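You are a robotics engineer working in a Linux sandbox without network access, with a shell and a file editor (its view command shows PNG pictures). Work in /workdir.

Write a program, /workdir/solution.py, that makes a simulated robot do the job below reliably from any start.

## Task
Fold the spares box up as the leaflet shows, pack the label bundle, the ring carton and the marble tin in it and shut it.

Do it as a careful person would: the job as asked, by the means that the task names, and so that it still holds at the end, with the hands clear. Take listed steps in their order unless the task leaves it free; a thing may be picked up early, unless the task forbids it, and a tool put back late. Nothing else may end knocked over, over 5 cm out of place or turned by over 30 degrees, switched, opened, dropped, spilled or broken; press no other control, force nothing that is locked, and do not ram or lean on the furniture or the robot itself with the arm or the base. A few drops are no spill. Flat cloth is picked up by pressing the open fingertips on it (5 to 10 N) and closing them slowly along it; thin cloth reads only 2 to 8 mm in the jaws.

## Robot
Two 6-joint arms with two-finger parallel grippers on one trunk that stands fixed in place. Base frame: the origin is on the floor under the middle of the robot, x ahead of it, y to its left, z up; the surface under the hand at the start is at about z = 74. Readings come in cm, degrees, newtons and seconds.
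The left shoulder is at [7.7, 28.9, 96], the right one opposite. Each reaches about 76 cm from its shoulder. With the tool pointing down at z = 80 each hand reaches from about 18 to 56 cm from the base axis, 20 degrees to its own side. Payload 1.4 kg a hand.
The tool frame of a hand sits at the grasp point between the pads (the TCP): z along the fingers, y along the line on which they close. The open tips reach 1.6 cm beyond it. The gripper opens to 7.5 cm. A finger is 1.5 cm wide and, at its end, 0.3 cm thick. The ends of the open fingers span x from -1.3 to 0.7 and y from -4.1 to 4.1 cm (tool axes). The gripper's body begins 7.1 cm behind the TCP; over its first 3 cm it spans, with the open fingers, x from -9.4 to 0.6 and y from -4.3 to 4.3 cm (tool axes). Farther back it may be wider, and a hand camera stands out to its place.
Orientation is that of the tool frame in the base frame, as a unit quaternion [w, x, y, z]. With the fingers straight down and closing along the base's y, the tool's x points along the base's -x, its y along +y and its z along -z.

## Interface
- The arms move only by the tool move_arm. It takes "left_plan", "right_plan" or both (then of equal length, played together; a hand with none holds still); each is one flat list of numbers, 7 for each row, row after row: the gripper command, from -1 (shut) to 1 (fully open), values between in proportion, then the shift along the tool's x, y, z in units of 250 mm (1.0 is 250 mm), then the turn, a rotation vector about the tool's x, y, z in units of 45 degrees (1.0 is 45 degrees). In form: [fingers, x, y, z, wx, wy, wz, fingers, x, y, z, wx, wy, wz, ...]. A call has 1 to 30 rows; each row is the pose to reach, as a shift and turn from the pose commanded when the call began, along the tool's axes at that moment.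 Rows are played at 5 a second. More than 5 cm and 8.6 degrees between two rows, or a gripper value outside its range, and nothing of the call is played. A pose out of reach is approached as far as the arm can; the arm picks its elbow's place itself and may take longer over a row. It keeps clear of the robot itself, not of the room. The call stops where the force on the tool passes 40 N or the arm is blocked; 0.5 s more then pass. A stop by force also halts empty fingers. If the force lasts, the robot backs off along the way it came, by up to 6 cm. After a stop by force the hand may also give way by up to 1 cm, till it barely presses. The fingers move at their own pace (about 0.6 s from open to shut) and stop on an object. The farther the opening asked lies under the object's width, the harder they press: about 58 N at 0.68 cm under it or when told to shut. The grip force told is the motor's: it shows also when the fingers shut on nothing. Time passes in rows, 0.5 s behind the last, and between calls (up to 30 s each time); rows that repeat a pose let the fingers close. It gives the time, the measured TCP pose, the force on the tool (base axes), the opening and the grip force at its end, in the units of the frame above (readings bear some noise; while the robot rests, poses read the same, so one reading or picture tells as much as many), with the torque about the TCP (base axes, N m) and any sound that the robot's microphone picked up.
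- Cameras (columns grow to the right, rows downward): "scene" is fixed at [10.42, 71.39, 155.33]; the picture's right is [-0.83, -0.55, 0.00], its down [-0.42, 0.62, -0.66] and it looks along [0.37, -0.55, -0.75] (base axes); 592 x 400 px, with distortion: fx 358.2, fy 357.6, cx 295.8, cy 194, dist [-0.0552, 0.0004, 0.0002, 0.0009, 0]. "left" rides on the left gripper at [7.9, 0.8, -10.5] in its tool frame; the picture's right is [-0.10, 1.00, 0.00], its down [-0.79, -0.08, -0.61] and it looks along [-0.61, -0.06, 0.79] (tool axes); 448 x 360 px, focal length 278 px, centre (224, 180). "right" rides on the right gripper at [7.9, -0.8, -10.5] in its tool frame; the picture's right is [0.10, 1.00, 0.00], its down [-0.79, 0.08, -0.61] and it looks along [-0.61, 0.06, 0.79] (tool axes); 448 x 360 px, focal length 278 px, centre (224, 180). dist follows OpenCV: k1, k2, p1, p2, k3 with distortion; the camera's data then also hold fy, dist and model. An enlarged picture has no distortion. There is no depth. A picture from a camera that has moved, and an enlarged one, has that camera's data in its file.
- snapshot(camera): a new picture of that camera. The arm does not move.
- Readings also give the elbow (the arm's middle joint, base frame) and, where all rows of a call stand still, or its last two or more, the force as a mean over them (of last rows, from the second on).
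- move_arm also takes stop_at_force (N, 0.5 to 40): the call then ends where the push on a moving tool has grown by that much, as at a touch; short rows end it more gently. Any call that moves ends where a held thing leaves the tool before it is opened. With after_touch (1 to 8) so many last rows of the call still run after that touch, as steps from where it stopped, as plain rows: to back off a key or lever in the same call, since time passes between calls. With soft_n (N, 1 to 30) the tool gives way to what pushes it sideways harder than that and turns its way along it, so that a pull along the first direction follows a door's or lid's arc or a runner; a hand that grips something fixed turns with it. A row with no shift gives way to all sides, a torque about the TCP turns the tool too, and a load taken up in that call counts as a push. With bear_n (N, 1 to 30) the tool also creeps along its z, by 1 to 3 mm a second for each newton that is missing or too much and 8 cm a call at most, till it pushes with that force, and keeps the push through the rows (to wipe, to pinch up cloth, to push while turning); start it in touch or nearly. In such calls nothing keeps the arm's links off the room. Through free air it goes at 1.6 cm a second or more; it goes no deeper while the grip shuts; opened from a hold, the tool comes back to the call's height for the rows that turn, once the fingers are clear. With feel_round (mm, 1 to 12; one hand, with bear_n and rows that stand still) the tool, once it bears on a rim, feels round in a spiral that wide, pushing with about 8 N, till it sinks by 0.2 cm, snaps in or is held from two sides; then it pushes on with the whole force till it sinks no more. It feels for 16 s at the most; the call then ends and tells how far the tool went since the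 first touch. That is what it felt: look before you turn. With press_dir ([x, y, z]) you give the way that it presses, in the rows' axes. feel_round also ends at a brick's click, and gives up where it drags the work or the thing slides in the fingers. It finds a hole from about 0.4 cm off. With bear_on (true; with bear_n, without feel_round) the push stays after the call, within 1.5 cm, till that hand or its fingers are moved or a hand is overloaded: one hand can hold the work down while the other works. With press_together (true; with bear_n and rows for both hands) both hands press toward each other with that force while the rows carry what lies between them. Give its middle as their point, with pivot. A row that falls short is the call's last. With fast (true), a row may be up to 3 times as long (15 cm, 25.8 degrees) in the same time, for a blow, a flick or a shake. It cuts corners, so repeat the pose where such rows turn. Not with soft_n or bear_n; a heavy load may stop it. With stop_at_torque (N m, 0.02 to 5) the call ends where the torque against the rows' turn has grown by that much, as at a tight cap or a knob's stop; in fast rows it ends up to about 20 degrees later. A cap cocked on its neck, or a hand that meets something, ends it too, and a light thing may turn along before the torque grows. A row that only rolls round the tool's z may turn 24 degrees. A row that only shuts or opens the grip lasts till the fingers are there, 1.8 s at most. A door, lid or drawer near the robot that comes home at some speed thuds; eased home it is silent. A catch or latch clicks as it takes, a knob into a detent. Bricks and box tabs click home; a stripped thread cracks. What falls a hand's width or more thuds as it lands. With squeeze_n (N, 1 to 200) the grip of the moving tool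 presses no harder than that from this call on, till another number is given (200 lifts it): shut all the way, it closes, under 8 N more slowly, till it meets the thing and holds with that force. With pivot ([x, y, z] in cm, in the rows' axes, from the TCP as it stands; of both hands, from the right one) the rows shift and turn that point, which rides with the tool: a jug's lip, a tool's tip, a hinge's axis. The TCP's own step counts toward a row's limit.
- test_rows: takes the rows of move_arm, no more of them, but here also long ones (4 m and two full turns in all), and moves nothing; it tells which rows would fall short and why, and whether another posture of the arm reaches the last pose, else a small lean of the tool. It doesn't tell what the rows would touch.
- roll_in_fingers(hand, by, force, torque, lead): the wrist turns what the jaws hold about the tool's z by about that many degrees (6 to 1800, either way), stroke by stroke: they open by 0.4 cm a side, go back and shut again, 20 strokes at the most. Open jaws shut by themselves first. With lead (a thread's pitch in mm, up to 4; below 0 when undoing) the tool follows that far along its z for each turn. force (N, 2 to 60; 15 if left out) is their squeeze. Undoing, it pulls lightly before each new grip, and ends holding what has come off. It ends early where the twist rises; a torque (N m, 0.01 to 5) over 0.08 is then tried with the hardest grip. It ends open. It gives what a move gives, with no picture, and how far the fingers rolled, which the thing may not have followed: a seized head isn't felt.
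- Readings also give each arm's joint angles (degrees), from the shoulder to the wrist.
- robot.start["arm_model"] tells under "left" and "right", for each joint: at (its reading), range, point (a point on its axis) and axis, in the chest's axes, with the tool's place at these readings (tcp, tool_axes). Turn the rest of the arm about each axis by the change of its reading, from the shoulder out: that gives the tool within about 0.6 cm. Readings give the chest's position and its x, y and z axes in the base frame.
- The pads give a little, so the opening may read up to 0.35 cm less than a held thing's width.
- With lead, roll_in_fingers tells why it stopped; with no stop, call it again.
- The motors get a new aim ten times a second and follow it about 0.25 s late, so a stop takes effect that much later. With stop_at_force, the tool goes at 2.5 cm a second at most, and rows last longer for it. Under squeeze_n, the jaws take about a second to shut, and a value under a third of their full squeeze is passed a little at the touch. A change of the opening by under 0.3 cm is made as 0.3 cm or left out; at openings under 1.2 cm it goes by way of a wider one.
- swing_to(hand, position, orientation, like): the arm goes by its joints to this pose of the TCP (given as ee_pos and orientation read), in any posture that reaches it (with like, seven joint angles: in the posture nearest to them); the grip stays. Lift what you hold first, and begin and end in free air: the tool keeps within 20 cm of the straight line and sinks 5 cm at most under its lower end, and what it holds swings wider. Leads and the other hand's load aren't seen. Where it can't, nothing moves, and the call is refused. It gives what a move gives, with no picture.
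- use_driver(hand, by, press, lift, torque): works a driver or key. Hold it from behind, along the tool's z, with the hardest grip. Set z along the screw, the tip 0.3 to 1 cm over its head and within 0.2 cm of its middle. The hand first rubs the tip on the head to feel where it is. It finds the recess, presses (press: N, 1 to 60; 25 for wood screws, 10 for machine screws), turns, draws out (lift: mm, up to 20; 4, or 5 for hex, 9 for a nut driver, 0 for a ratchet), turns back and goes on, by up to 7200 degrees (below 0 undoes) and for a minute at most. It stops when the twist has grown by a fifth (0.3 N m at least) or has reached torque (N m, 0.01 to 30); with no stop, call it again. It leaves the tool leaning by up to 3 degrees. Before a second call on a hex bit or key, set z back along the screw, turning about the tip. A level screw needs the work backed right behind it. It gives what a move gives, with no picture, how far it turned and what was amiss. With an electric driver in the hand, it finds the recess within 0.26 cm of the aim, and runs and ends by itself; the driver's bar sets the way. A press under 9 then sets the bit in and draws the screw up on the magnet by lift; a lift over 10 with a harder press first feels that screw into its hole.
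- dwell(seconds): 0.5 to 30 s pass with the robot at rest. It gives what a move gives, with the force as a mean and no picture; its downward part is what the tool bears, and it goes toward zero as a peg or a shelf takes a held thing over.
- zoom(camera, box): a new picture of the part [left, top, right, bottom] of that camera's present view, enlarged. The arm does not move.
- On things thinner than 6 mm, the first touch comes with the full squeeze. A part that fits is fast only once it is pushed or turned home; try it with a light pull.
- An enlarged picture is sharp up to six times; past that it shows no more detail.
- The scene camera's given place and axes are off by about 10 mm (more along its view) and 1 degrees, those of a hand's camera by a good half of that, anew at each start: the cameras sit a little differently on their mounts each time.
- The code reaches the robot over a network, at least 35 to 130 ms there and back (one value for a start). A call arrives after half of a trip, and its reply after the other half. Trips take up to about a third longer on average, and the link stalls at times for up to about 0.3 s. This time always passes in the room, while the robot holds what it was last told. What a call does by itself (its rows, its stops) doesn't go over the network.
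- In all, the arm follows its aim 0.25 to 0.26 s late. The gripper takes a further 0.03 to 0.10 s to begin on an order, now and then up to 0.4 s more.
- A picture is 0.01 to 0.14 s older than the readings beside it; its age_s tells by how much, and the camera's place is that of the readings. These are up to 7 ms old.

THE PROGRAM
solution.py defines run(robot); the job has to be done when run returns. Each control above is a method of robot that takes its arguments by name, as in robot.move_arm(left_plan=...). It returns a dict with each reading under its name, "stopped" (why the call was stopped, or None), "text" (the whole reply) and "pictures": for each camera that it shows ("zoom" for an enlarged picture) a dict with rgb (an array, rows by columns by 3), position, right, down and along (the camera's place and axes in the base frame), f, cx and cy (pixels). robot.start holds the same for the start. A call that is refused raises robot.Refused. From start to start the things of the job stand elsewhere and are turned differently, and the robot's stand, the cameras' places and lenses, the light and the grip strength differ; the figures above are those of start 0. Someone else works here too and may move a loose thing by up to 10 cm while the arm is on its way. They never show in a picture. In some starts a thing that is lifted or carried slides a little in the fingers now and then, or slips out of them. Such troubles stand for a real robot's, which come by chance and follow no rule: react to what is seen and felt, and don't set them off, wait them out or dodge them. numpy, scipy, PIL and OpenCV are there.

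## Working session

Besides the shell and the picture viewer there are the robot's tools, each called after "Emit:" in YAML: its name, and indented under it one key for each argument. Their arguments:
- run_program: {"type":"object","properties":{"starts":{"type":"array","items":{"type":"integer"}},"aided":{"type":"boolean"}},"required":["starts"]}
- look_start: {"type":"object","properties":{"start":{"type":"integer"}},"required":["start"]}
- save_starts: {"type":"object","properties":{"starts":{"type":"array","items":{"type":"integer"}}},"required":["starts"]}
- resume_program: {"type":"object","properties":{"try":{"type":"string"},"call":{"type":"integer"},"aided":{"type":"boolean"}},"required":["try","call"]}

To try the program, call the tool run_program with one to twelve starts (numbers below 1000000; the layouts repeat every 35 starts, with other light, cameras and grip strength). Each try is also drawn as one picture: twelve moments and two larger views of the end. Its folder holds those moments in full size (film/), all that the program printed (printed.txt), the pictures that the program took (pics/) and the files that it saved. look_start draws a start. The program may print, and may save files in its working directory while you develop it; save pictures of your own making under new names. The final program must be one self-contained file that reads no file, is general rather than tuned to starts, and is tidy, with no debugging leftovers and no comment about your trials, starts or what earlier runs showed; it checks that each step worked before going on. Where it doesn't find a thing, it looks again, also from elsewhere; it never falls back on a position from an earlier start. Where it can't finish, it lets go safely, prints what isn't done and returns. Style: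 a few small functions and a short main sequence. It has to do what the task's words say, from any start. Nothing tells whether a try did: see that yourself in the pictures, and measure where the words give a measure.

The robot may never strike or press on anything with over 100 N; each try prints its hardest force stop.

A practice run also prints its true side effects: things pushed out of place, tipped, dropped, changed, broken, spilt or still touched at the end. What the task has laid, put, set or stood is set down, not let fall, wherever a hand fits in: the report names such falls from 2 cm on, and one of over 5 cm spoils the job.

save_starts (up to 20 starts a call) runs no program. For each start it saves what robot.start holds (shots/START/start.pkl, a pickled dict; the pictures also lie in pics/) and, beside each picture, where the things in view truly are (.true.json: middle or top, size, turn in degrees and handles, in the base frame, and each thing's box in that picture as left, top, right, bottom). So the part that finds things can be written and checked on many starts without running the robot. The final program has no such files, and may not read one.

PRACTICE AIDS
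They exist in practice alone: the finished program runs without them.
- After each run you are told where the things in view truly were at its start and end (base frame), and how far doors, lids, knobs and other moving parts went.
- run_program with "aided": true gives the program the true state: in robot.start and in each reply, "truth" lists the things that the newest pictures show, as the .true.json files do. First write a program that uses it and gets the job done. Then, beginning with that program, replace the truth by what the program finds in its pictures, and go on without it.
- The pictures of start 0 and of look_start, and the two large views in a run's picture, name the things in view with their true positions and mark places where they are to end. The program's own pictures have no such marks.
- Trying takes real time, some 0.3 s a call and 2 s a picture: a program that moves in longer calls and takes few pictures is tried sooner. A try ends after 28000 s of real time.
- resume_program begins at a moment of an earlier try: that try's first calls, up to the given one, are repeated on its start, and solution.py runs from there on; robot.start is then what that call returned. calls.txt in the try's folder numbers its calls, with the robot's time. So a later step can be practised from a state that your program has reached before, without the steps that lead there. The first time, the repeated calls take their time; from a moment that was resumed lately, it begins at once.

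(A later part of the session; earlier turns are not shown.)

Emit:
run_program:
  starts: [35,36,38,40,41,42,43,44,46,49]

```text
start 35: the program ran to its end; ended at 1259 s after 544 calls; force stops 0; side effects: none; picture: runs/141_start35/film.png
truly, at the start (base frame, cm): spares box middle [41.7, 13.0, 74.1], turned 29.0 degrees; label bundle middle [62.3, -26.2, 74.9], turned 152.0 degrees; spares box inside top [41.7, 13.2, 74.3], turned 29.0 degrees; ring carton middle [43.5, -22.5, 75.0], turned 95.0 degrees; marble tin middle [30.0, -28.0, 75.0], turned -134.0 degrees; spindle gear middle [43.9, -33.5, 77.5], turned -90.0 degrees; spares box left side middle [30.6, 6.8, 74.1], turned to 0.0 degrees (shut 90.0, open 0.0); spares box left back ear middle [25.4, 15.9, 74.1], turned to 0.0 degrees (shut 90.0, open 0.0); spares box left front ear middle [35.7, -2.4, 74.1], turned to -0.0 degrees (shut 90.0, open 0.0); big gear middle [34.4, -41.5, 77.0], turned -90.0 degrees; spindle gear middle [52.4, -33.5, 77.5], turned -90.0 degrees; spares box back wall middle [36.6, 22.3, 74.1], turned to -0.0 degrees (shut 90.0, open 0.0); spares box front wall middle [46.9, 3.8, 74.1], turned to -0.0 degrees (shut 90.0, open 0.0); idler gear middle [45.4, -42.5, 75.4], turned -90.0 degrees; spares box wall top middle [48.4, 1.2, 74.1], turned to -0.0 degrees (shut 90.0, open 0.0); spares box left lid wing middle [21.3, 25.6, 74.1], turned to 0.0 degrees (shut 90.0, open 0.0)
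truly, at the end (base frame, cm): big gear middle [34.4, -41.5, 77.0], turned -90.0 degrees; spindle gear middle [43.9, -33.5, 77.5], turned -90.0 degrees; idler gear middle [45.4, -42.5, 75.4], turned -90.0 degrees; filling nozzle middle [38.4, 58.0, 76.5], turned -90.0 degrees; spindle gear middle [52.4, -33.5, 77.5], turned -90.0 degrees; filling nozzle middle [45.9, 58.0, 76.5], turned -90.0 degrees; spares box back wall middle [38.4, 13.4, 76.8], turned to 87.8 degrees (shut 90.0, open 0.0); filling nozzle middle [53.4, 58.0, 76.5], turned -90.0 degrees; crank middle [59.4, -43.4, 77.8], turned -90.0 degrees; spares box wall top middle [37.5, -2.2, 79.5], turned to 88.1 degrees (shut 90.0, open 0.0); check valve middle [45.4, 66.5, 75.6], turned -90.0 degrees; crank rest middle [59.4, -43.5, 75.4], turned -90.0 degrees; valve rack middle [45.4, 66.5, 74.8], turned -90.0 degrees; spares box inner wall middle [37.6, -1.8, 76.9], turned to 91.2 degrees (shut 90.0, open 0.0); spares box left lid wing middle [28.6, 6.4, 77.1], turned to 97.9 degrees (shut 90.0, open 0.0); spares box lid middle [38.0, 6.1, 79.1], turned to 94.7 degrees (shut 90.0, open 0.0)
truly, parts that move: spares box left side turns from 90 (shut) to 0 (open) degrees: 0 at the start, 0 to 146.5 on the way, 89.7 at the end; spares box left back ear turns from 90 (shut) to 0 (open) degrees: 0 at the start, -27.9 to 163.4 on the way, 89.6 at the end; spares box left front ear turns from 90 (shut) to 0 (open) degrees: -0 at the start, -27.9 to 150.9 on the way, 89.6 at the end; spares box back wall turns from 90 (shut) to 0 (open) degrees: -0 at the start, -2 to 90.5 on the way, 87.8 at the end; spares box front wall turns from 90 (shut) to 0 (open) degrees: -0 at the start, -0 to 92.6 on the way, 89.5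 at the end; spares box wall top turns from 90 (shut) to 0 (open) degrees: -0 at the start, -0.1 to 96.9 on the way, 88.1 at the end; spares box left lid wing turns from 90 (shut) to 0 (open) degrees: 0 at the start, 0 to 172 on the way, 97.9 at the end; spares box lid turns from 90 (shut) to 0 (open) degrees: -0 at the start, -0.6 to 94.8 on the way, 94.7 at the end
A step was broken off: stopped in row 3 (right hand): the held thing left the tool; the commanded pose is now the measured one
A step was broken off: stopped in row 7 (right hand): the held thing left the tool; the commanded pose is now the measured one

start 36: the program ran to its end; ended at 1148 s after 496 calls; force stops 0; side effects: none; picture: runs/141_start36/film.png
truly, at the start (base frame, cm): spares box middle [31.5, 5.2, 74.1], turned 32.0 degrees; label bundle middle [40.5, -20.3, 74.9], turned 73.0 degrees; spares box inside top [31.4, 5.3, 74.3], turned 32.0 degrees; ring carton middle [61.9, -9.5, 75.0], turned 106.0 degrees; marble tin middle [31.5, -22.4, 75.0], turned 92.0 degrees; spindle gear middle [33.9, -33.5, 77.5], turned -90.0 degrees; spindle gear middle [42.4, -33.5, 77.5], turned -90.0 degrees; idler gear middle [35.4, -42.5, 75.4], turned -90.0 degrees; spares box back wall middle [25.9, 14.1, 74.1], turned to -0.0 degrees (shut 90.0, open 0.0); crank middle [49.4, -43.4, 77.8], turned -90.0 degrees; spares box left side middle [20.7, -1.7, 74.1], turned to 0.0 degrees (shut 90.0, open 0.0); spares box inner wall middle [40.4, -8.7, 74.1], turned to -0.0 degrees (shut 90.0, open 0.0); crank rest middle [49.4, -43.5, 75.4], turned -90.0 degrees; spares box left front ear middle [26.4, -10.5, 74.1], turned to -0.0 degrees (shut 90.0, open 0.0); spares box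 wall top middle [38.8, -6.3, 74.1], turned to -0.0 degrees (shut 90.0, open 0.0); spares box front wall middle [37.2, -3.7, 74.1], turned to -0.0 degrees (shut 90.0, open 0.0)
truly, at the end (base frame, cm): spindle gear middle [33.9, -33.5, 77.5], turned -90.0 degrees; spindle gear middle [42.4, -33.5, 77.5], turned -90.0 degrees; big gear middle [24.4, -41.5, 77.0], turned -90.0 degrees; idler gear middle [35.4, -42.5, 75.4], turned -90.0 degrees; crank middle [49.4, -43.4, 77.8], turned -90.0 degrees; crank rest middle [49.4, -43.5, 75.4], turned -90.0 degrees; spares box back wall middle [38.3, 11.8, 76.8], turned to 87.8 degrees (shut 90.0, open 0.0); spares box wall top middle [38.0, -3.8, 79.5], turned to 88.7 degrees (shut 90.0, open 0.0); spares box front wall middle [38.0, -4.2, 76.8], turned to 89.5 degrees (shut 90.0, open 0.0); spares box inner wall middle [38.0, -3.4, 76.9], turned to 90.5 degrees (shut 90.0, open 0.0); gear guard middle [25.4, -66.0, 75.2], turned -90.0 degrees; spares box lid middle [38.1, 4.5, 79.1], turned to 94.8 degrees (shut 90.0, open 0.0); leaflet middle [65.3, 23.0, 87.3], turned -92.0 degrees; spares box left lid wing middle [28.6, 4.4, 77.1], turned to 93.3 degrees (shut 90.0, open 0.0); spares box left side middle [28.0, 4.0, 76.8], turned to 89.7 degrees (shut 90.0, open 0.0); spares box right side middle [48.3, 3.6, 76.8], turned to 89.7 degrees (shut 90.0, open 0.0)
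truly, parts that move: spares box back wall turns from 90 (shut) to 0 (open) degrees: -0 at the start, -1.3 to 90.5 on the way, 87.8 at the end; spares box left side turns from 90 (shut) to 0 (open) degrees: 0 at the start, 0 to 144.8 on the way, 89.7 at the end; spares box inner wall turns from 90 (shut) to 0 (open) degrees: -0 at the start, -1 to 109.7 on the way, 90.5 at the end; spares box left front ear turns from 90 (shut) to 0 (open) degrees: -0 at the start, -23.3 to 149.5 on the way, 89.6 at the end; spares box wall top turns from 90 (shut) to 0 (open) degrees: -0 at the start, -0.2 to 104.6 on the way, 88.7 at the end; spares box front wall turns from 90 (shut) to 0 (open) degrees: -0 at the start, -0.1 to 91.5 on the way, 89.5 at the end; spares box right back ear turns from 90 (shut) to 0 (open) degrees: 0 at the start, -19.7 to 165.9 on the way, 89.6 at the end; spares box right side turns from 90 (shut) to 0 (open) degrees: 0 at the start, 0 to 143.6 on the way, 89.7 at the end
A step was broken off: the marble tin isn't in the fingers

start 38: the program ran to its end; ended at 1083 s after 441 calls; force stops 0; side effects: none; picture: runs/141_start38/film.png
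truly, at the start (base frame, cm): spares box middle [29.1, 19.1, 74.1], turned -3.0 degrees; label bundle middle [48.8, -14.5, 74.9], turned 178.0 degrees; spares box inside top [29.1, 19.2, 74.3], turned -3.0 degrees; ring carton middle [44.3, -6.4, 75.0], turned -85.0 degrees; marble tin middle [24.8, -12.3, 75.0], turned -108.0 degrees; spares box front wall middle [28.5, 8.5, 74.1], turned to -0.0 degrees (shut 90.0, open 0.0); spindle gear middle [33.9, -23.5, 77.5], turned -90.0 degrees; spares box wall top middle [28.3, 5.5, 74.1], turned to -0.0 degrees (shut 90.0, open 0.0); spares box inner wall middle [28.2, 2.6, 74.1], turned to -0.0 degrees (shut 90.0, open 0.0); spares box right front ear middle [41.3, 7.9, 74.1], turned to -0.0 degrees (shut 90.0, open 0.0); spares box right side middle [41.9, 18.4, 74.1], turned to 0.0 degrees (shut 90.0, open 0.0); spindle gear middle [42.4, -23.5, 77.5], turned -90.0 degrees; spares box left side middle [16.3, 19.8, 74.1], turned to 0.0 degrees (shut 90.0, open 0.0); spares box back wall middle [29.6, 29.6, 74.1], turned to -0.0 degrees (shut 90.0, open 0.0); big gear middle [24.4, -31.5, 77.0], turned -90.0 degrees; idler gear middle [35.4, -32.5, 75.4], turned -90.0 degrees
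truly, at the end (base frame, cm): big gear middle [24.4, -31.5, 77.0], turned -90.0 degrees; idler gear middle [35.4, -32.5, 75.4], turned -90.0 degrees; spindle gear middle [33.9, -23.5, 77.5], turned -90.0 degrees; spindle gear middle [42.4, -23.5, 77.5], turned -90.0 degrees; crank middle [49.4, -33.4, 77.8], turned -90.0 degrees; crank rest middle [49.4, -33.5, 75.4], turned -90.0 degrees; gear guard middle [25.4, -56.0, 75.2], turned -90.0 degrees; spares box back wall middle [38.3, 13.3, 76.8], turned to 87.8 degrees (shut 90.0, open 0.0); filling nozzle middle [28.4, 68.0, 76.5], turned -90.0 degrees; filling nozzle middle [35.9, 68.0, 76.5], turned -90.0 degrees; spares box wall top middle [37.9, -2.3, 79.5], turned to 88.9 degrees (shut 90.0, open 0.0); spares box front wall middle [37.9, -2.7, 76.8], turned to 89.5 degrees (shut 90.0, open 0.0); filling nozzle middle [43.4, 68.0, 76.5], turned -90.0 degrees; spares box inner wall middle [38.0, -2.0, 76.9], turned to 90.4 degrees (shut 90.0, open 0.0); spares box lid middle [38.1, 6.0, 79.1], turned to 94.8 degrees (shut 90.0, open 0.0); spares box lid flap middle [38.0, -1.5, 76.6], turned to 84.9 degrees (shut 90.0, open 0.0)
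truly, parts that move: spares box front wall turns from 90 (shut) to 0 (open) degrees: -0 at the start, -0 to 91.6 on the way, 89.5 at the end; spares box wall top turns from 90 (shut) to 0 (open) degrees: -0 at the start, -0.1 to 100.6 on the way, 88.9 at the end; spares box inner wall turns from 90 (shut) to 0 (open) degrees: -0 at the start, -1.5 to 107.7 on the way, 90.4 at the end; spares box right front ear turns from 90 (shut) to 0 (open) degrees: -0 at the start, -21.3 to 155.1 on the way, 89.6 at the end; spares box right side turns from 90 (shut) to 0 (open) degrees: 0 at the start, 0 to 144.2 on the way, 89.1 at the end; spares box left side turns from 90 (shut) to 0 (open) degrees: 0 at the start, 0 to 147 on the way, 89.7 at the end; spares box back wall turns from 90 (shut) to 0 (open) degrees: -0 at the start, -0.6 to 90.5 on the way, 87.8 at the end; spares box right back ear turns from 90 (shut) to 0 (open) degrees: 0 at the start, -21.2 to 163.2 on the way, 89.5 at the end

start 40: the program ran to its end; ended at 1158 s after 468 calls; force stops 0; side effects: none; picture: runs/141_start40/film.png
truly, at the start (base frame, cm): spares box middle [41.3, 19.2, 74.1], turned -17.0 degrees; label bundle middle [54.2, -4.0, 74.9], turned -26.0 degrees; spares box inside top [41.3, 19.3, 74.3], turned -17.0 degrees; ring carton middle [48.9, -16.2, 75.0], turned -152.0 degrees; marble tin middle [36.2, -12.0, 75.0], turned -176.0 degrees; spares box left front ear middle [26.0, 12.9, 74.1], turned to -0.0 degrees (shut 90.0, open 0.0); spares box left side middle [29.0, 22.9, 74.1], turned to 0.0 degrees (shut 90.0, open 0.0); spares box front wall middle [38.2, 9.1, 74.1], turned to -0.0 degrees (shut 90.0, open 0.0); spares box wall top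 middle [37.3, 6.2, 74.1], turned to -0.0 degrees (shut 90.0, open 0.0); spares box inner wall middle [36.4, 3.4, 74.1], turned to -0.0 degrees (shut 90.0, open 0.0); spindle gear middle [43.9, -23.5, 77.5], turned -90.0 degrees; spares box left back ear middle [32.2, 33.0, 74.1], turned to 0.0 degrees (shut 90.0, open 0.0); big gear middle [34.4, -31.5, 77.0], turned -90.0 degrees; spares box back wall middle [44.4, 29.3, 74.1], turned to -0.0 degrees (shut 90.0, open 0.0); spindle gear middle [52.4, -23.5, 77.5], turned -90.0 degrees; spares box right front ear middle [50.4, 5.3, 74.1], turned to -0.0 degrees (shut 90.0, open 0.0)
truly, at the end (base frame, cm): big gear middle [34.4, -31.5, 77.0], turned -90.0 degrees; idler gear middle [45.4, -32.5, 75.4], turned -90.0 degrees; spindle gear middle [43.9, -23.5, 77.5], turned -90.0 degrees; spindle gear middle [52.4, -23.5, 77.5], turned -90.0 degrees; gear guard middle [35.4, -56.0, 75.2], turned -90.0 degrees; spares box back wall middle [38.6, 13.0, 76.8], turned to 87.8 degrees (shut 90.0, open 0.0); crank middle [59.4, -33.4, 77.8], turned -90.0 degrees; crank rest middle [59.4, -33.5, 75.4], turned -90.0 degrees; spares box wall top middle [38.7, -2.6, 79.5], turned to 88.3 degrees (shut 90.0, open 0.0); spares box inner wall middle [38.7, -2.2, 76.9], turned to 91.0 degrees (shut 90.0, open 0.0); spares box lid middle [38.6, 5.7, 79.1], turned to 94.8 degrees (shut 90.0, open 0.0); spares box left lid wing middle [29.0, 5.4, 77.1], turned to 91.4 degrees (shut 90.0, open 0.0); spares box left side middle [28.5, 4.9, 76.8], turned to 89.7 degrees (shut 90.0, open 0.0); filling nozzle middle [53.4, 68.0, 76.5], turned -90.0 degrees
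truly, parts that move: spares box left front ear turns from 90 (shut) to 0 (open) degrees: -0 at the start, -27.1 to 151.3 on the way, 89.6 at the end; spares box left side turns from 90 (shut) to 0 (open) degrees: 0 at the start, 0 to 146.1 on the way, 89.7 at the end; spares box front wall turns from 90 (shut) to 0 (open) degrees: -0 at the start, -0 to 91 on the way, 89.5 at the end; spares box wall top turns from 90 (shut) to 0 (open) degrees: -0 at the start, -0 to 105.1 on the way, 88.3 at the end; spares box inner wall turns from 90 (shut) to 0 (open) degrees: -0 at the start, -1.8 to 110.4 on the way, 91 at the end; spares box left back ear turns from 90 (shut) to 0 (open) degrees: 0 at the start, -27.1 to 169.8 on the way, 89.7 at the end; spares box back wall turns from 90 (shut) to 0 (open) degrees: -0 at the start, -1.9 to 90.5 on the way, 87.8 at the end; spares box right front ear turns from 90 (shut) to 0 (open) degrees: -0 at the start, -23.8 to 161.3 on the way, 89.6 at the end

start 41: the program ran to its end; ended at 1107 s after 461 calls; force stops 0; side effects: none; picture: runs/141_start41/film.png
truly, at the start (base frame, cm): spares box middle [40.2, 6.3, 74.1], turned 14.0 degrees; label bundle middle [55.2, -16.8, 74.9], turned -139.0 degrees; spares box inside top [40.2, 6.4, 74.3], turned 14.0 degrees; ring carton middle [44.0, -24.4, 75.0], turned -12.0 degrees; marble tin middle [31.1, -27.8, 75.0], turned -100.0 degrees; spares box left side middle [27.8, 3.2, 74.1], turned to 0.0 degrees (shut 90.0, open 0.0); spares box left back ear middle [25.3, 13.4, 74.1], turned to 0.0 degrees (shut 90.0, open 0.0); spares box left front ear middle [30.3, -7.0, 74.1], turned to -0.0 degrees (shut 90.0, open 0.0); spares box back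 wall middle [37.7, 16.5, 74.1], turned to -0.0 degrees (shut 90.0, open 0.0); spares box front wall middle [42.7, -4.0, 74.1], turned to -0.0 degrees (shut 90.0, open 0.0); spares box wall top middle [43.4, -6.9, 74.1], turned to -0.0 degrees (shut 90.0, open 0.0); spares box left lid wing middle [23.8, 23.8, 74.1], turned to 0.0 degrees (shut 90.0, open 0.0); spares box inner wall middle [44.1, -9.8, 74.1], turned to -0.0 degrees (shut 90.0, open 0.0); spares box lid middle [35.3, 26.3, 74.1], turned to -0.0 degrees (shut 90.0, open 0.0); spares box right side middle [52.6, 9.3, 74.1], turned to 0.0 degrees (shut 90.0, open 0.0); spares box right back ear middle [50.1, 19.5, 74.1], turned to 0.0 degrees (shut 90.0, open 0.0)
truly, at the end (base frame, cm): spindle gear middle [43.9, -38.5, 77.5], turned -90.0 degrees; big gear middle [34.4, -46.5, 77.0], turned -90.0 degrees; idler gear middle [45.4, -47.5, 75.4], turned -90.0 degrees; spindle gear middle [52.4, -38.5, 77.5], turned -90.0 degrees; spares box back wall middle [38.5, 12.2, 76.8], turned to 87.8 degrees (shut 90.0, open 0.0); spares box wall top middle [37.8, -3.4, 79.5], turned to 89.7 degrees (shut 90.0, open 0.0); spares box inner wall middle [37.8, -3.1, 76.8], turned to 89.7 degrees (shut 90.0, open 0.0); crank middle [59.4, -48.4, 77.8], turned -90.0 degrees; crank rest middle [59.4, -48.5, 75.4], turned -90.0 degrees; spares box lid middle [38.2, 4.9, 79.1], turned to 94.8 degrees (shut 90.0, open 0.0); star knob middle [62.4, 53.0, 76.3], turned -90.0 degrees; spares box left side middle [28.0, 4.6, 76.8], turned to 89.7 degrees (shut 90.0, open 0.0); gear guard middle [35.4, -71.0, 75.2], turned -90.0 degrees
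truly, parts that move: spares box left side turns from 90 (shut) to 0 (open) degrees: 0 at the start, 0 to 146.4 on the way, 89.7 at the end; spares box left back ear turns from 90 (shut) to 0 (open) degrees: 0 at the start, -27.8 to 165 on the way, 89.5 at the end; spares box left front ear turns from 90 (shut) to 0 (open) degrees: -0 at the start, -27.8 to 146.4 on the way, 89.6 at the end; spares box back wall turns from 90 (shut) to 0 (open) degrees: -0 at the start, -1.3 to 90.5 on the way, 87.8 at the end; spares box front wall turns from 90 (shut) to 0 (open) degrees: -0 at the start, -0 to 91.3 on the way, 89.5 at the end; spares box wall top turns from 90 (shut) to 0 (open) degrees: -0 at the start, -0.1 to 104.4 on the way, 89.7 at the end; spares box left lid wing turns from 90 (shut) to 0 (open) degrees: 0 at the start, 0 to 169.4 on the way, 95.8 at the end; spares box inner wall turns from 90 (shut) to 0 (open) degrees: -0 at the start, -1 to 109.8 on the way, 89.7 at the end

start 42: the program ran to its end; ended at 1184 s after 508 calls; force stops 1, the hardest at 40 N; side effects: none; picture: runs/141_start42/film.png
truly, at the start (base frame, cm): spares box middle [35.8, 14.3, 74.1], turned -27.0 degrees; label bundle middle [47.6, -20.7, 74.9], turned 87.0 degrees; spares box inside top [35.9, 14.4, 74.3], turned -27.0 degrees; ring carton middle [38.7, -21.0, 75.0], turned 90.0 degrees; spares box front wall middle [31.0, 4.9, 74.1], turned to -0.0 degrees (shut 90.0, open 0.0); spares box wall top middle [29.6, 2.2, 74.1], turned to -0.0 degrees (shut 90.0, open 0.0); spares box inner wall middle [28.3, -0.4, 74.1], turned to -0.0 degrees (shut 90.0, open 0.0); spindle gear middle [33.9, -33.5, 77.5], turned -90.0 degrees; spindle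 gear middle [42.4, -33.5, 77.5], turned -90.0 degrees; spares box left front ear middle [19.6, 10.8, 74.1], turned to -0.0 degrees (shut 90.0, open 0.0); spares box left side middle [24.4, 20.1, 74.1], turned to 0.0 degrees (shut 90.0, open 0.0); spares box right front ear middle [42.4, -0.9, 74.1], turned to -0.0 degrees (shut 90.0, open 0.0); spares box right side middle [47.2, 8.4, 74.1], turned to 0.0 degrees (shut 90.0, open 0.0); spares box back wall middle [40.6, 23.7, 74.1], turned to -0.0 degrees (shut 90.0, open 0.0); idler gear middle [35.4, -42.5, 75.4], turned -90.0 degrees; spares box left back ear middle [29.2, 29.5, 74.1], turned to 0.0 degrees (shut 90.0, open 0.0)
truly, at the end (base frame, cm): spindle gear middle [33.9, -33.5, 77.5], turned -90.0 degrees; big gear middle [24.4, -41.5, 77.0], turned -90.0 degrees; spindle gear middle [42.4, -33.5, 77.5], turned -90.0 degrees; idler gear middle [35.4, -42.5, 75.4], turned -90.0 degrees; filling nozzle middle [35.9, 58.0, 76.5], turned -90.0 degrees; crank middle [49.4, -43.4, 77.8], turned -90.0 degrees; crank rest middle [49.4, -43.5, 75.4], turned -90.0 degrees; filling nozzle middle [43.4, 58.0, 76.5], turned -90.0 degrees; spares box back wall middle [38.2, 12.7, 76.8], turned to 87.8 degrees (shut 90.0, open 0.0); star knob middle [52.4, 58.0, 76.3], turned -90.0 degrees; spares box wall top middle [38.0, -3.0, 79.5], turned to 88.8 degrees (shut 90.0, open 0.0); spares box inner wall middle [38.0, -2.6, 76.9], turned to 90.5 degrees (shut 90.0, open 0.0); star knob middle [52.4, 65.5, 76.3], turned -90.0 degrees; spares box lid middle [38.1, 5.3, 79.1], turned to 94.7 degrees (shut 90.0, open 0.0); gear guard middle [25.4, -66.0, 75.2], turned -90.0 degrees; spares box left lid wing middle [28.7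, 5.3, 77.1], turned to 97.1 degrees (shut 90.0, open 0.0)
truly, parts that move: spares box front wall turns from 90 (shut) to 0 (open) degrees: -0 at the start, -0.1 to 91.7 on the way, 89.5 at the end; spares box wall top turns from 90 (shut) to 0 (open) degrees: -0 at the start, -0.1 to 103.8 on the way, 88.8 at the end; spares box inner wall turns from 90 (shut) to 0 (open) degrees: -0 at the start, -1.7 to 109.7 on the way, 90.5 at the end; spares box left front ear turns from 90 (shut) to 0 (open) degrees: -0 at the start, -28 to 146.7 on the way, 89.6 at the end; spares box left side turns from 90 (shut) to 0 (open) degrees: 0 at the start, 0 to 147 on the way, 89.7 at the end; spares box right front ear turns from 90 (shut) to 0 (open) degrees: -0 at the start, -27.1 to 151.6 on the way, 89.6 at the end; spares box right side turns from 90 (shut) to 0 (open) degrees: 0 at the start, 0 to 146.2 on the way, 89.7 at the end; spares box back wall turns from 90 (shut) to 0 (open) degrees: -0 at the start, -0.6 to 90.5 on the way, 87.8 at the end
A step was broken off: stopped in row 4 (right hand): the force on the tool passed its limit at 40 N (the readings are from after the stop); the commanded pose is now the measured one

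start 43: the program ran to its end; ended at 1170 s after 503 calls; force stops 0; side effects: none; picture: runs/141_start43/film.png
truly, at the start (base frame, cm): spares box middle [39.5, 22.3, 74.1], turned -17.0 degrees; label bundle middle [49.3, -7.9, 74.9], turned 107.0 degrees; spares box inside top [39.5, 22.5, 74.3], turned -17.0 degrees; ring carton middle [60.0, -9.2, 75.0], turned 91.0 degrees; marble tin middle [32.8, -7.3, 75.0], turned 46.0 degrees; spares box front wall middle [36.5, 12.2, 74.1], turned to -0.0 degrees (shut 90.0, open 0.0); spares box left side middle [27.2, 26.0, 74.1], turned to 0.0 degrees (shut 90.0, open 0.0); spares box wall top middle [35.6, 9.3, 74.1], turned to -0.0 degrees (shut 90.0, open 0.0); spares box left front ear middle [24.2, 15.9, 74.1], turned to -0.0 degrees (shut 90.0, open 0.0); big gear middle [34.4, -31.5, 77.0], turned -90.0 degrees; spares box inner wall middle [34.8, 6.5, 74.1], turned to -0.0 degrees (shut 90.0, open 0.0); spares box back wall middle [42.5, 32.4, 74.1], turned to -0.0 degrees (shut 90.0, open 0.0); gear guard middle [35.4, -56.0, 75.2], turned -90.0 degrees; spares box left back ear middle [30.3, 36.0, 74.1], turned to 0.0 degrees (shut 90.0, open 0.0); spares box right side middle [51.8, 18.6, 74.1], turned to 0.0 degrees (shut 90.0, open 0.0); spares box right front ear middle [48.7, 8.6, 74.1], turned to -0.0 degrees (shut 90.0, open 0.0)
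truly, at the end (base frame, cm): big gear middle [34.4, -31.5, 77.0], turned -90.0 degrees; idler gear middle [45.4, -32.5, 75.4], turned -90.0 degrees; spindle gear middle [43.9, -23.5, 77.5], turned -90.0 degrees; gear guard middle [35.4, -56.0, 75.2], turned -90.0 degrees; spindle gear middle [52.4, -23.5, 77.5], turned -90.0 degrees; crank middle [59.4, -33.4, 77.8], turned -90.0 degrees; spares box back wall middle [38.4, 11.2, 76.8], turned to 87.8 degrees (shut 90.0, open 0.0); spares box wall top middle [37.3, -4.4, 79.5], turned to 88.7 degrees (shut 90.0, open 0.0); crank rest middle [59.4, -33.5, 75.4], turned -90.0 degrees; spares box front wall middle [37.2, -4.7, 76.8], turned to 89.5 degrees (shut 90.0, open 0.0); spares box inner wall middle [37.3, -4.0, 76.9], turned to 90.6 degrees (shut 90.0, open 0.0); filling nozzle middle [45.9, 68.0, 76.5], turned -90.0 degrees; spares box lid middle [37.9, 3.9, 79.1], turned to 94.7 degrees (shut 90.0, open 0.0); spares box left side middle [27.7, 3.9, 76.8], turned to 89.7 degrees (shut 90.0, open 0.0); filling nozzle middle [53.4, 68.0, 76.5], turned -90.0 degrees; spares box right side middle [48.0, 2.4, 76.8], turned to 89.7 degrees (shut 90.0, open 0.0)
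truly, parts that move: spares box front wall turns from 90 (shut) to 0 (open) degrees: -0 at the start, -0.1 to 90.9 on the way, 89.5 at the end; spares box left side turns from 90 (shut) to 0 (open) degrees: 0 at the start, 0 to 145.3 on the way, 89.7 at the end; spares box wall top turns from 90 (shut) to 0 (open) degrees: -0 at the start, -0.1 to 102.3 on the way, 88.7 at the end; spares box left front ear turns from 90 (shut) to 0 (open) degrees: -0 at the start, -24.8 to 145.9 on the way, 89.6 at the end; spares box inner wall turns from 90 (shut) to 0 (open) degrees: -0 at the start, -1.4 to 110.2 on the way, 90.6 at the end; spares box back wall turns from 90 (shut) to 0 (open) degrees: -0 at the start, -1.2 to 90.5 on the way, 87.8 at the end; spares box left back ear turns from 90 (shut) to 0 (open) degrees: 0 at the start, -24.7 to 171.8 on the way, 90 at the end; spares box right side turns from 90 (shut) to 0 (open) degrees: 0 at the start, 0 to 146.4 on the way, 89.7 at the end

start 44: the program ran to its end; ended at 1275 s after 552 calls; force stops 0; side effects: none; picture: runs/141_start44/film.png
truly, at the start (base frame, cm): spares box middle [46.8, 9.4, 74.1], turned -41.0 degrees; label bundle middle [61.3, -11.1, 74.9], turned -100.0 degrees; spares box inside top [46.9, 9.5, 74.3], turned -41.0 degrees; ring carton middle [41.5, -16.4, 75.0], turned 142.0 degrees; marble tin middle [53.2, -15.6, 75.0], turned -2.0 degrees; spares box left front ear middle [30.3, 10.0, 74.1], turned to -0.0 degrees (shut 90.0, open 0.0); spindle gear middle [48.9, -28.5, 77.5], turned -90.0 degrees; spares box left side middle [37.2, 17.8, 74.1], turned to 0.0 degrees (shut 90.0, open 0.0); big gear middle [39.4, -36.5, 77.0], turned -90.0 degrees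; spares box front wall middle [39.8, 1.4, 74.1], turned to -0.0 degrees (shut 90.0, open 0.0); spares box wall top middle [37.8, -0.8, 74.1], turned to -0.0 degrees (shut 90.0, open 0.0); spares box inner wall middle [35.9, -3.0, 74.1], turned to -0.0 degrees (shut 90.0, open 0.0); spindle gear middle [57.4, -28.5, 77.5], turned -90.0 degrees; idler gear middle [50.4, -37.5, 75.4], turned -90.0 degrees; spares box left back ear middle [44.2, 25.7, 74.1], turned to 0.0 degrees (shut 90.0, open 0.0); spares box right front ear middle [49.5, -7.0, 74.1], turned to -0.0 degrees (shut 90.0, open 0.0)
truly, at the end (base frame, cm): spares box middle [40.2, 19.8, 74.1], turned -92.0 degrees; label bundle middle [37.2, 7.4, 74.9], turned 178.0 degrees; spares box inside top [40.3, 19.8, 74.3], turned -92.0 degrees; ring carton middle [41.5, -16.4, 75.0], turned 142.0 degrees; marble tin middle [51.3, -14.8, 75.0], turned 5.0 degrees; big gear middle [39.4, -36.5, 77.0], turned -90.0 degrees; spares box left side middle [40.6, 30.0, 76.8], turned to 89.2 degrees (shut 90.0, open 0.0); spares box wall top middle [32.6, 20.1, 79.5], turned to 89.2 degrees (shut 90.0, open 0.0); spindle gear middle [48.9, -28.5, 77.5], turned -90.0 degrees; spares box front wall middle [32.2, 20.1, 76.8], turned to 89.5 degrees (shut 90.0, open 0.0); spares box inner wall middle [32.9, 20.1, 76.9], turned to 90.0 degrees (shut 90.0, open 0.0); spares box left back ear middle [48.0, 26.7, 76.8], turned to 90.2 degrees (shut 90.0, open 0.0); idler gear middle [50.4, -37.5, 75.4], turned -90.0 degrees; spindle gear middle [57.4, -28.5, 77.5], turned -90.0 degrees; spares box left lid wing middle [58.7, 28.5, 82.5], turned to 97.0 degrees (shut 90.0, open 0.0); spares box back wall middle [50.4, 19.4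, 75.5], turned to 30.4 degrees (shut 90.0, open 0.0)
truly, parts that move: spares box left front ear turns from 90 (shut) to 0 (open) degrees: -0 at the start, -26.4 to 146.8 on the way, 89.6 at the end; spares box left side turns from 90 (shut) to 0 (open) degrees: 0 at the start, -3.4 to 145.9 on the way, 89.2 at the end; spares box front wall turns from 90 (shut) to 0 (open) degrees: -0 at the start, -0 to 91.1 on the way, 89.5 at the end; spares box wall top turns from 90 (shut) to 0 (open) degrees: -0 at the start, -0.1 to 102.9 on the way, 89.2 at the end; spares box inner wall turns from 90 (shut) to 0 (open) degrees: -0 at the start, -2.2 to 111.2 on the way, 90 at the end; spares box left back ear turns from 90 (shut) to 0 (open) degrees: 0 at the start, -26.4 to 163.4 on the way, 90.2 at the end; spares box right front ear turns from 90 (shut) to 0 (open) degrees: -0 at the start, -23.2 to 159.7 on the way, 89.6 at the end; spares box back wall turns from 90 (shut) to 0 (open) degrees: -0 at the start, -0.5 to 86.4 on the way, 30.4 at the end
A step was broken off: the fingers don't get down beside the label bundle
A step was broken off: the fingers don't get down beside the label bundle
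A step was broken off: the box isn't made out in the pictures
A step was broken off: the box isn't made out in the pictures
Stopped: the box was lost from sight. Not done: pack the three things, shut the box.

start 46: the program ran to its end; ended at 831 s after 371 calls; force stops 1, the hardest at 50 N; side effects: none; picture: runs/141_start46/film.png
truly, at the start (base frame, cm): spares box middle [49.0, 22.0, 74.1], turned -6.0 degrees; label bundle middle [55.9, -14.9, 74.9], turned 42.0 degrees; spares box inside top [49.0, 22.2, 74.3], turned -6.0 degrees; ring carton middle [33.6, -12.8, 75.0], turned -9.0 degrees; marble tin middle [46.1, -2.6, 75.0], turned -171.0 degrees; spares box left side middle [36.2, 23.3, 74.1], turned to 0.0 degrees (shut 90.0, open 0.0); spares box left front ear middle [35.2, 12.9, 74.1], turned to -0.0 degrees (shut 90.0, open 0.0); spares box left back ear middle [37.3, 33.8, 74.1], turned to 0.0 degrees (shut 90.0, open 0.0); spindle gear middle [43.9, -23.5, 77.5], turned -90.0 degrees; spares box front wall middle [47.9, 11.5, 74.1], turned to -0.0 degrees (shut 90.0, open 0.0); spares box back wall middle [50.0, 32.6, 74.1], turned to -0.0 degrees (shut 90.0, open 0.0); spares box inner wall middle [47.3, 5.6, 74.1], turned to -0.0 degrees (shut 90.0, open 0.0); spares box wall top middle [47.6, 8.5, 74.1], turned to -0.0 degrees (shut 90.0, open 0.0); big gear middle [34.4, -31.5, 77.0], turned -90.0 degrees; spindle gear middle [52.4, -23.5, 77.5], turned -90.0 degrees; spares box left lid wing middle [39.4, 44.1, 74.1], turned to 0.0 degrees (shut 90.0, open 0.0)
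truly, at the end (base frame, cm): spares box middle [38.7, 14.6, 74.2], turned 1.0 degrees; label bundle middle [55.9, -14.9, 74.9], turned 42.0 degrees; spares box inside top [38.7, 14.8, 74.3], turned 1.0 degrees; ring carton middle [33.6, -12.8, 75.0], turned -9.0 degrees; marble tin middle [37.5, -7.0, 75.0], turned -171.0 degrees; big gear middle [34.4, -31.5, 77.0], turned -90.0 degrees; spares box left lid wing middle [26.7, 35.4, 74.2], turned to 0.1 degrees (shut 90.0, open 0.0); spares box lid middle [38.4, 35.2, 74.2], turned to -0.0 degrees (shut 90.0, open 0.0); spares box lid flap middle [38.3, 44.8, 74.2], turned to 0.0 degrees (shut 90.0, open 0.0); idler gear middle [45.4, -32.5, 75.4], turned -90.0 degrees; spares box left back ear middle [30.7, 21.9, 77.4], turned to 92.1 degrees (shut 90.0, open 0.0); spindle gear middle [43.9, -23.5, 77.5], turned -90.0 degrees; spares box back wall middle [38.6, 25.2, 74.2], turned to 0.0 degrees (shut 90.0, open 0.0); spares box right lid wing middle [50.1, 35.7, 74.2], turned to 0.1 degrees (shut 90.0, open 0.0); spares box right back ear middle [46.2, 22.3, 77.1], turned to 89.1 degrees (shut 90.0, open 0.0); spindle gear middle [52.4, -23.5, 77.5], turned -90.0 degrees
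truly, parts that move: spares box left side turns from 90 (shut) to 0 (open) degrees: 0 at the start, 0 to 145 on the way, 76.3 at the end; spares box left front ear turns from 90 (shut) to 0 (open) degrees: -0 at the start, -24 to 149.9 on the way, 73.4 at the end; spares box left back ear turns from 90 (shut) to 0 (open) degrees: 0 at the start, -23.9 to 166.4 on the way, 92.1 at the end; spares box front wall turns from 90 (shut) to 0 (open) degrees: -0 at the start, -0 to 0.1 on the way, -0 at the end; spares box back wall turns from 90 (shut) to 0 (open) degrees: -0 at the start, -0.2 to -0 on the way, 0 at the end; spares box inner wall turns from 90 (shut) to 0 (open) degrees: -0 at the start, -0.1 to 0.1 on the way, -0.1 at the end; spares box wall top turns from 90 (shut) to 0 (open) degrees: -0 at the start, -0.1 to 0.1 on the way, 0.1 at the end; spares box left lid wing turns from 90 (shut) to 0 (open) degrees: 0 at the start, 0 to 0.1 on the way, 0.1 at the end
A step was broken off: the ring carton isn't where it was seen
A step was broken off: stopped in row 3 (right hand): the force on the tool passed its limit at 50 N (the readings are from after the stop); the commanded pose is now the measured one
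A step was broken off: the ring carton isn't where it was seen
A step was broken off: the marble tin isn't where it was seen
Stopped: couldn't crease the front wall. Not done: roll the front wall over, fold the lid up, pack the three things, shut the box.

start 49: the program ran to its end; ended at 733 s after 310 calls; force stops 0; side effects: none; picture: runs/141_start49/film.png
truly, at the start (base frame, cm): spares box middle [43.5, 12.6, 74.1], turned -3.0 degrees; label bundle middle [59.5, -14.6, 74.9], turned 75.0 degrees; spares box inside top [43.5, 12.8, 74.3], turned -3.0 degrees; ring carton middle [45.4, -14.7, 75.0], turned 28.0 degrees; marble tin middle [40.1, -25.0, 75.0], turned -162.0 degrees; spares box inner wall middle [42.5, -3.9, 74.1], turned to -0.0 degrees (shut 90.0, open 0.0); spares box left front ear middle [30.1, 2.8, 74.1], turned to -0.0 degrees (shut 90.0, open 0.0); spares box wall top middle [42.7, -0.9, 74.1], turned to -0.0 degrees (shut 90.0, open 0.0); spares box front wall middle [42.9, 2.0, 74.1], turned to -0.0 degrees (shut 90.0, open 0.0); spares box left side middle [30.7, 13.3, 74.1], turned to 0.0 degrees (shut 90.0, open 0.0); spindle gear middle [48.9, -28.5, 77.5], turned -90.0 degrees; big gear middle [39.4, -36.5, 77.0], turned -90.0 degrees; spares box left back ear middle [31.3, 23.8, 74.1], turned to 0.0 degrees (shut 90.0, open 0.0); spares box right front ear middle [55.6, 1.4, 74.1], turned to -0.0 degrees (shut 90.0, open 0.0); spindle gear middle [57.4, -28.5, 77.5], turned -90.0 degrees; spares box back wall middle [44.1, 23.2, 74.1], turned to -0.0 degrees (shut 90.0, open 0.0)
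truly, at the end (base frame, cm): spares box middle [38.3, 14.2, 74.2], turned 0.0 degrees; label bundle middle [55.7, -20.0, 74.9], turned 76.0 degrees; spares box inside top [38.3, 14.4, 74.3], turned 0.0 degrees; ring carton middle [45.4, -14.7, 75.0], turned 28.0 degrees; marble tin middle [40.1, -25.0, 75.0], turned -162.0 degrees; spares box left lid wing middle [26.4, 35.1, 74.2], turned to 0.0 degrees (shut 90.0, open 0.0); big gear middle [39.4, -36.5, 77.0], turned -90.0 degrees; spares box lid middle [38.1, 34.8, 74.2], turned to -0.0 degrees (shut 90.0, open 0.0); spares box lid flap middle [38.0, 44.4, 74.2], turned to 0.0 degrees (shut 90.0, open 0.0); spares box left back ear middle [30.5, 21.6, 77.3], turned to 91.4 degrees (shut 90.0, open 0.0); spares box back wall middle [38.2, 24.8, 74.2], turned to 0.0 degrees (shut 90.0, open 0.0); spindle gear middle [48.9, -28.5, 77.5], turned -90.0 degrees; idler gear middle [50.4, -37.5, 75.4], turned -90.0 degrees; spares box right lid wing middle [49.8, 35.3, 74.2], turned to 0.1 degrees (shut 90.0, open 0.0); spares box right back ear middle [45.8, 21.8, 77.2], turned to 89.8 degrees (shut 90.0, open 0.0); spares box left side middle [27.6, 14.1, 76.8], turned to 79.5 degrees (shut 90.0, open 0.0)
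truly, parts that move: spares box inner wall turns from 90 (shut) to 0 (open) degrees: -0 at the start, -2.1 to 10 on the way, 1.2 at the end; spares box left front ear turns from 90 (shut) to 0 (open) degrees: -0 at the start, -23.2 to 148.6 on the way, 81.4 at the end; spares box wall top turns from 90 (shut) to 0 (open) degrees: -0 at the start, -0 to 107.7 on the way, 62.9 at the end; spares box front wall turns from 90 (shut) to 0 (open) degrees: -0 at the start, -0 to 62.2 on the way, 17 at the end; spares box left side turns from 90 (shut) to 0 (open) degrees: 0 at the start, -4.6 to 144.7 on the way, 79.5 at the end; spares box left back ear turns from 90 (shut) to 0 (open) degrees: 0 at the start, -23.1 to 165.3 on the way, 91.4 at the end; spares box right front ear turns from 90 (shut) to 0 (open) degrees: -0 at the start, -24.1 to 158.6 on the way, 87.3 at the end; spares box back wall turns from 90 (shut) to 0 (open) degrees: -0 at the start, -0.1 to -0 on the way, 0 at the end
Stopped: couldn't crease the front wall. Not done: roll the front wall over, fold the lid up, pack the three things, shut the box.
```

View /workdir/runs/141_start44/film.png

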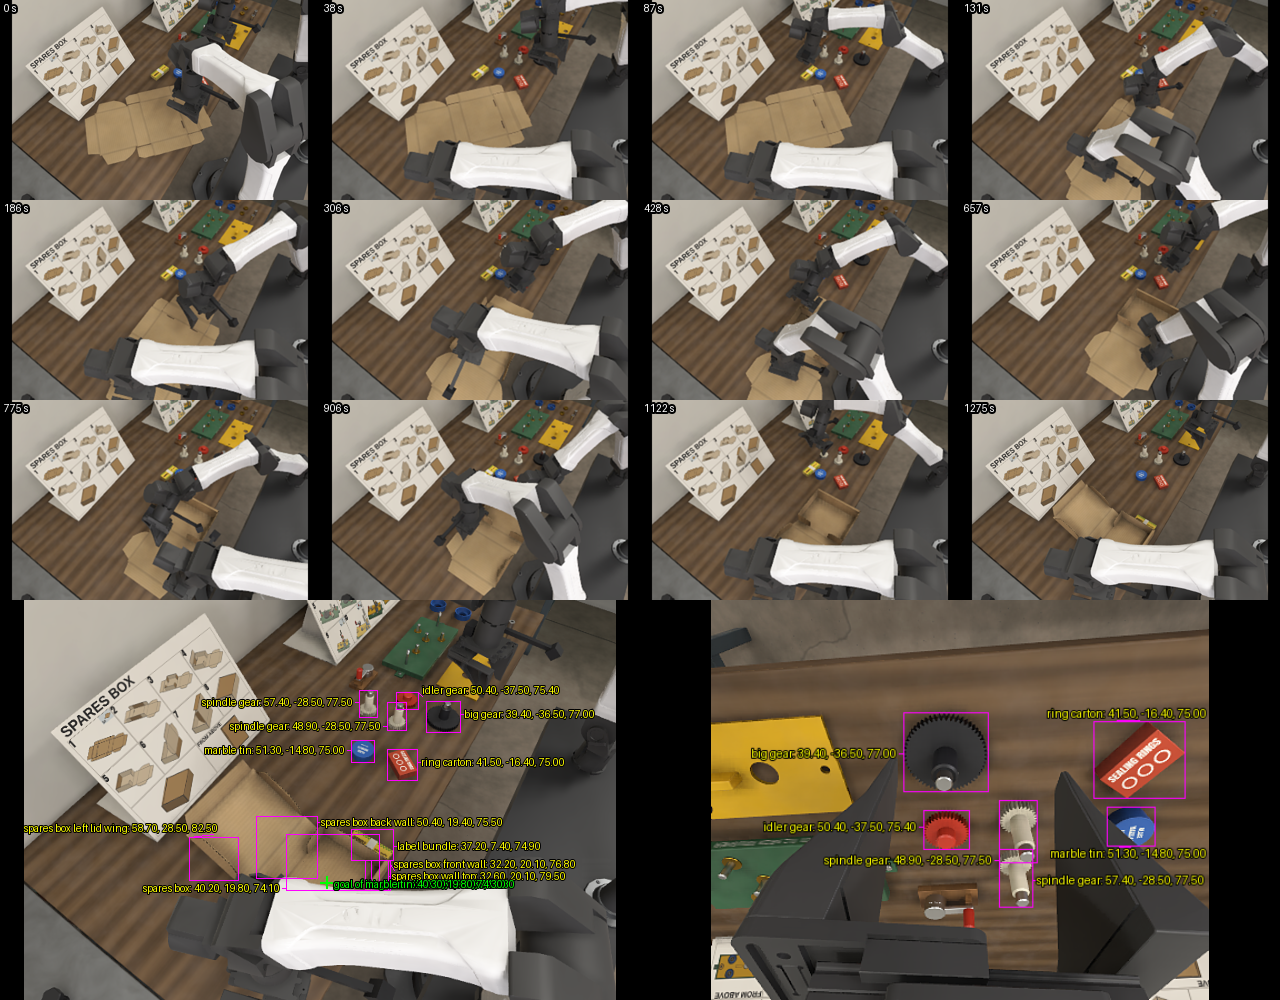

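```bash
cd /workdir; cat rp.py; cat mont.py; ls runs/141_start44/pics | wc -l; tail -60 runs/141_start44/calls.txt | cut -c1-150 | head -30
```

```text
"""pictures of a plain run, with cameras corrected by the flaws of a dev run"""
import json,pickle,cv2,numpy as np,sys
from core import *
def load_pic(run,name,b):
    side=name.split('_')[1]; arm=getattr(b,side)
    j=json.load(open(f'runs/{run}/pics/{name}.json')); j=j.get('camera',j)
    p={k:(np.array(v) if isinstance(v,list) else v) for k,v in j.items()}
    p['rgb']=cv2.imread(f'runs/{run}/pics/{name}.png')[...,::-1].copy()
    tool=stated_camera(p)@arm.mount.inv; arm.joints=joints_for(side,tool)
    return dict(p,camera=arm.camera,clear=past_fingers(p,arm.tool.inv@arm.camera,0))
def draw(fit,name):
    out=[]
    for v in fit.views:
        im=cv2.resize(v.picture['rgb'][...,::-1],None,fx=2,fy=2)
        a,c,w=v.expected_edges(fit.box,fit.angles,folded(fit.angles),FINE)
        for u in pixels(v.picture,v.camera.inv(fit.box(a))): cv2.circle(im,(int(2*u[0]+.5),int(2*u[1]+.5)),1,(0,255,0),-1)
        out.append(im[:540])
    cv2.imwrite(name,np.hstack(out))
import sys, cv2, numpy as np, glob, os
# usage: mont.py cols height files...
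cols=int(sys.argv[1]); H=int(sys.argv[2]); fs=sys.argv[3:]
ims=[]
for f in fs:
    i=cv2.imread(f); i=cv2.resize(i,(int(i.shape[1]*H/i.shape[0]),H),interpolation=cv2.INTER_AREA if i.shape[0]>H else cv2.INTER_CUBIC)
    cv2.putText(i,os.path.basename(f)[:-4],(3,14),0,0.5,(0,255,0),1); ims.append(i)
W=max(i.shape[1] for i in ims)
ims=[np.pad(i,((0,0),(0,W-i.shape[1]),(0,0))) for i in ims]
while len(ims)%cols: ims.append(np.zeros_like(ims[0]))
cv2.imwrite('/workdir/my/a.png',np.vstack([np.hstack(ims[k:k+cols]) for k in range(0,len(ims),cols)]))
286
493 1137.9 s move_arm
494 1138.0 s snapshot
495 1139.6 s move_arm
496 1139.7 s snapshot
497 1140.9 s move_arm
498 1141.0 s snapshot
499 1142.6 s move_arm
500 1142.7 s snapshot
501 1146.2 s move_arm
502 1146.3 s snapshot
503 1148.3 s move_arm
504 1152.8 s move_arm
505 1154.3 s move_arm
506 1157.9 s move_arm
507 1158.0 s snapshot
508 1158.1 s snapshot
509 1167.6 s move_arm
510 1167.7 s snapshot
511 1171.1 s move_arm
512 1172.9 s move_arm
513 1173.0 s snapshot
514 1174.6 s move_arm
515 1174.7 s snapshot
516 1176.6 s move_arm
517 1176.6 s snapshot
518 1178.4 s move_arm
519 1178.5 s snapshot
520 1179.7 s move_arm
521 1179.8 s snapshot
522 1181.4 s move_arm
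```

```bash
cd /workdir; ls runs/141_start44/pics/*.png | tail -42 | xargs -n1 basename | tr '\n' ' '; python3 mont.py 7 180 $(ls runs/141_start44/pics/*.png | tail -42); awk '$1>=455' runs/141_start44/calls.txt | grep -v snapshot | awk '{printf "%s:%s ",$1,$2}'
```

```text
500_right.png 503_right.png 506_right.png 508_right.png 510_right.png 515_right.png 517_right.png 519_right.png 521_right.png 523_right.png 525_right.png 527_right.png 532_left.png 533_right.png 535_right.png 538_right.png 540_right.png 543_right.png 548_right.png 550_right.png 552_right.png 554_right.png 556_right.png 558_right.png 560_right.png 565_left.png 566_right.png 568_right.png 571_right.png 573_right.png 575_right.png 577_right.png 579_right.png 581_right.png 584_right.png 589_right.png 591_right.png 593_right.png 603_left.png 604_right.png 608_left.png 609_right.png 455:1077.8 456:1082.0 457:1086.6 459:1088.3 461:1090.2 463:1092.0 465:1093.4 467:1095.0 469:1098.4 471:1100.5 472:1103.1 473:1105.2 474:1108.9 477:1112.8 479:1116.3 480:1118.1 482:1119.8 484:1122.5 486:1124.3 487:1125.7 488:1129.9 489:1134.3 491:1136.0 493:1137.9 495:1139.6 497:1140.9 499:1142.6 501:1146.2 503:1148.3 504:1152.8 505:1154.3 506:1157.9 509:1167.6 511:1171.1 512:1172.9 514:1174.6 516:1176.6 518:1178.4 520:1179.7 522:1181.4 524:1185.1 526:1187.4 527:1191.8 528:1193.6 529:1198.6 531:1200.3 533:1203.2 535:1205.1 536:1206.5 537:1207.5 538:1208.3 539:1210.4 540:1215.2 541:1218.0 542:1220.9 543:1224.5 546:1247.1 547:1248.0 550:1269.3 551:1270.9 552:1274.5 
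```

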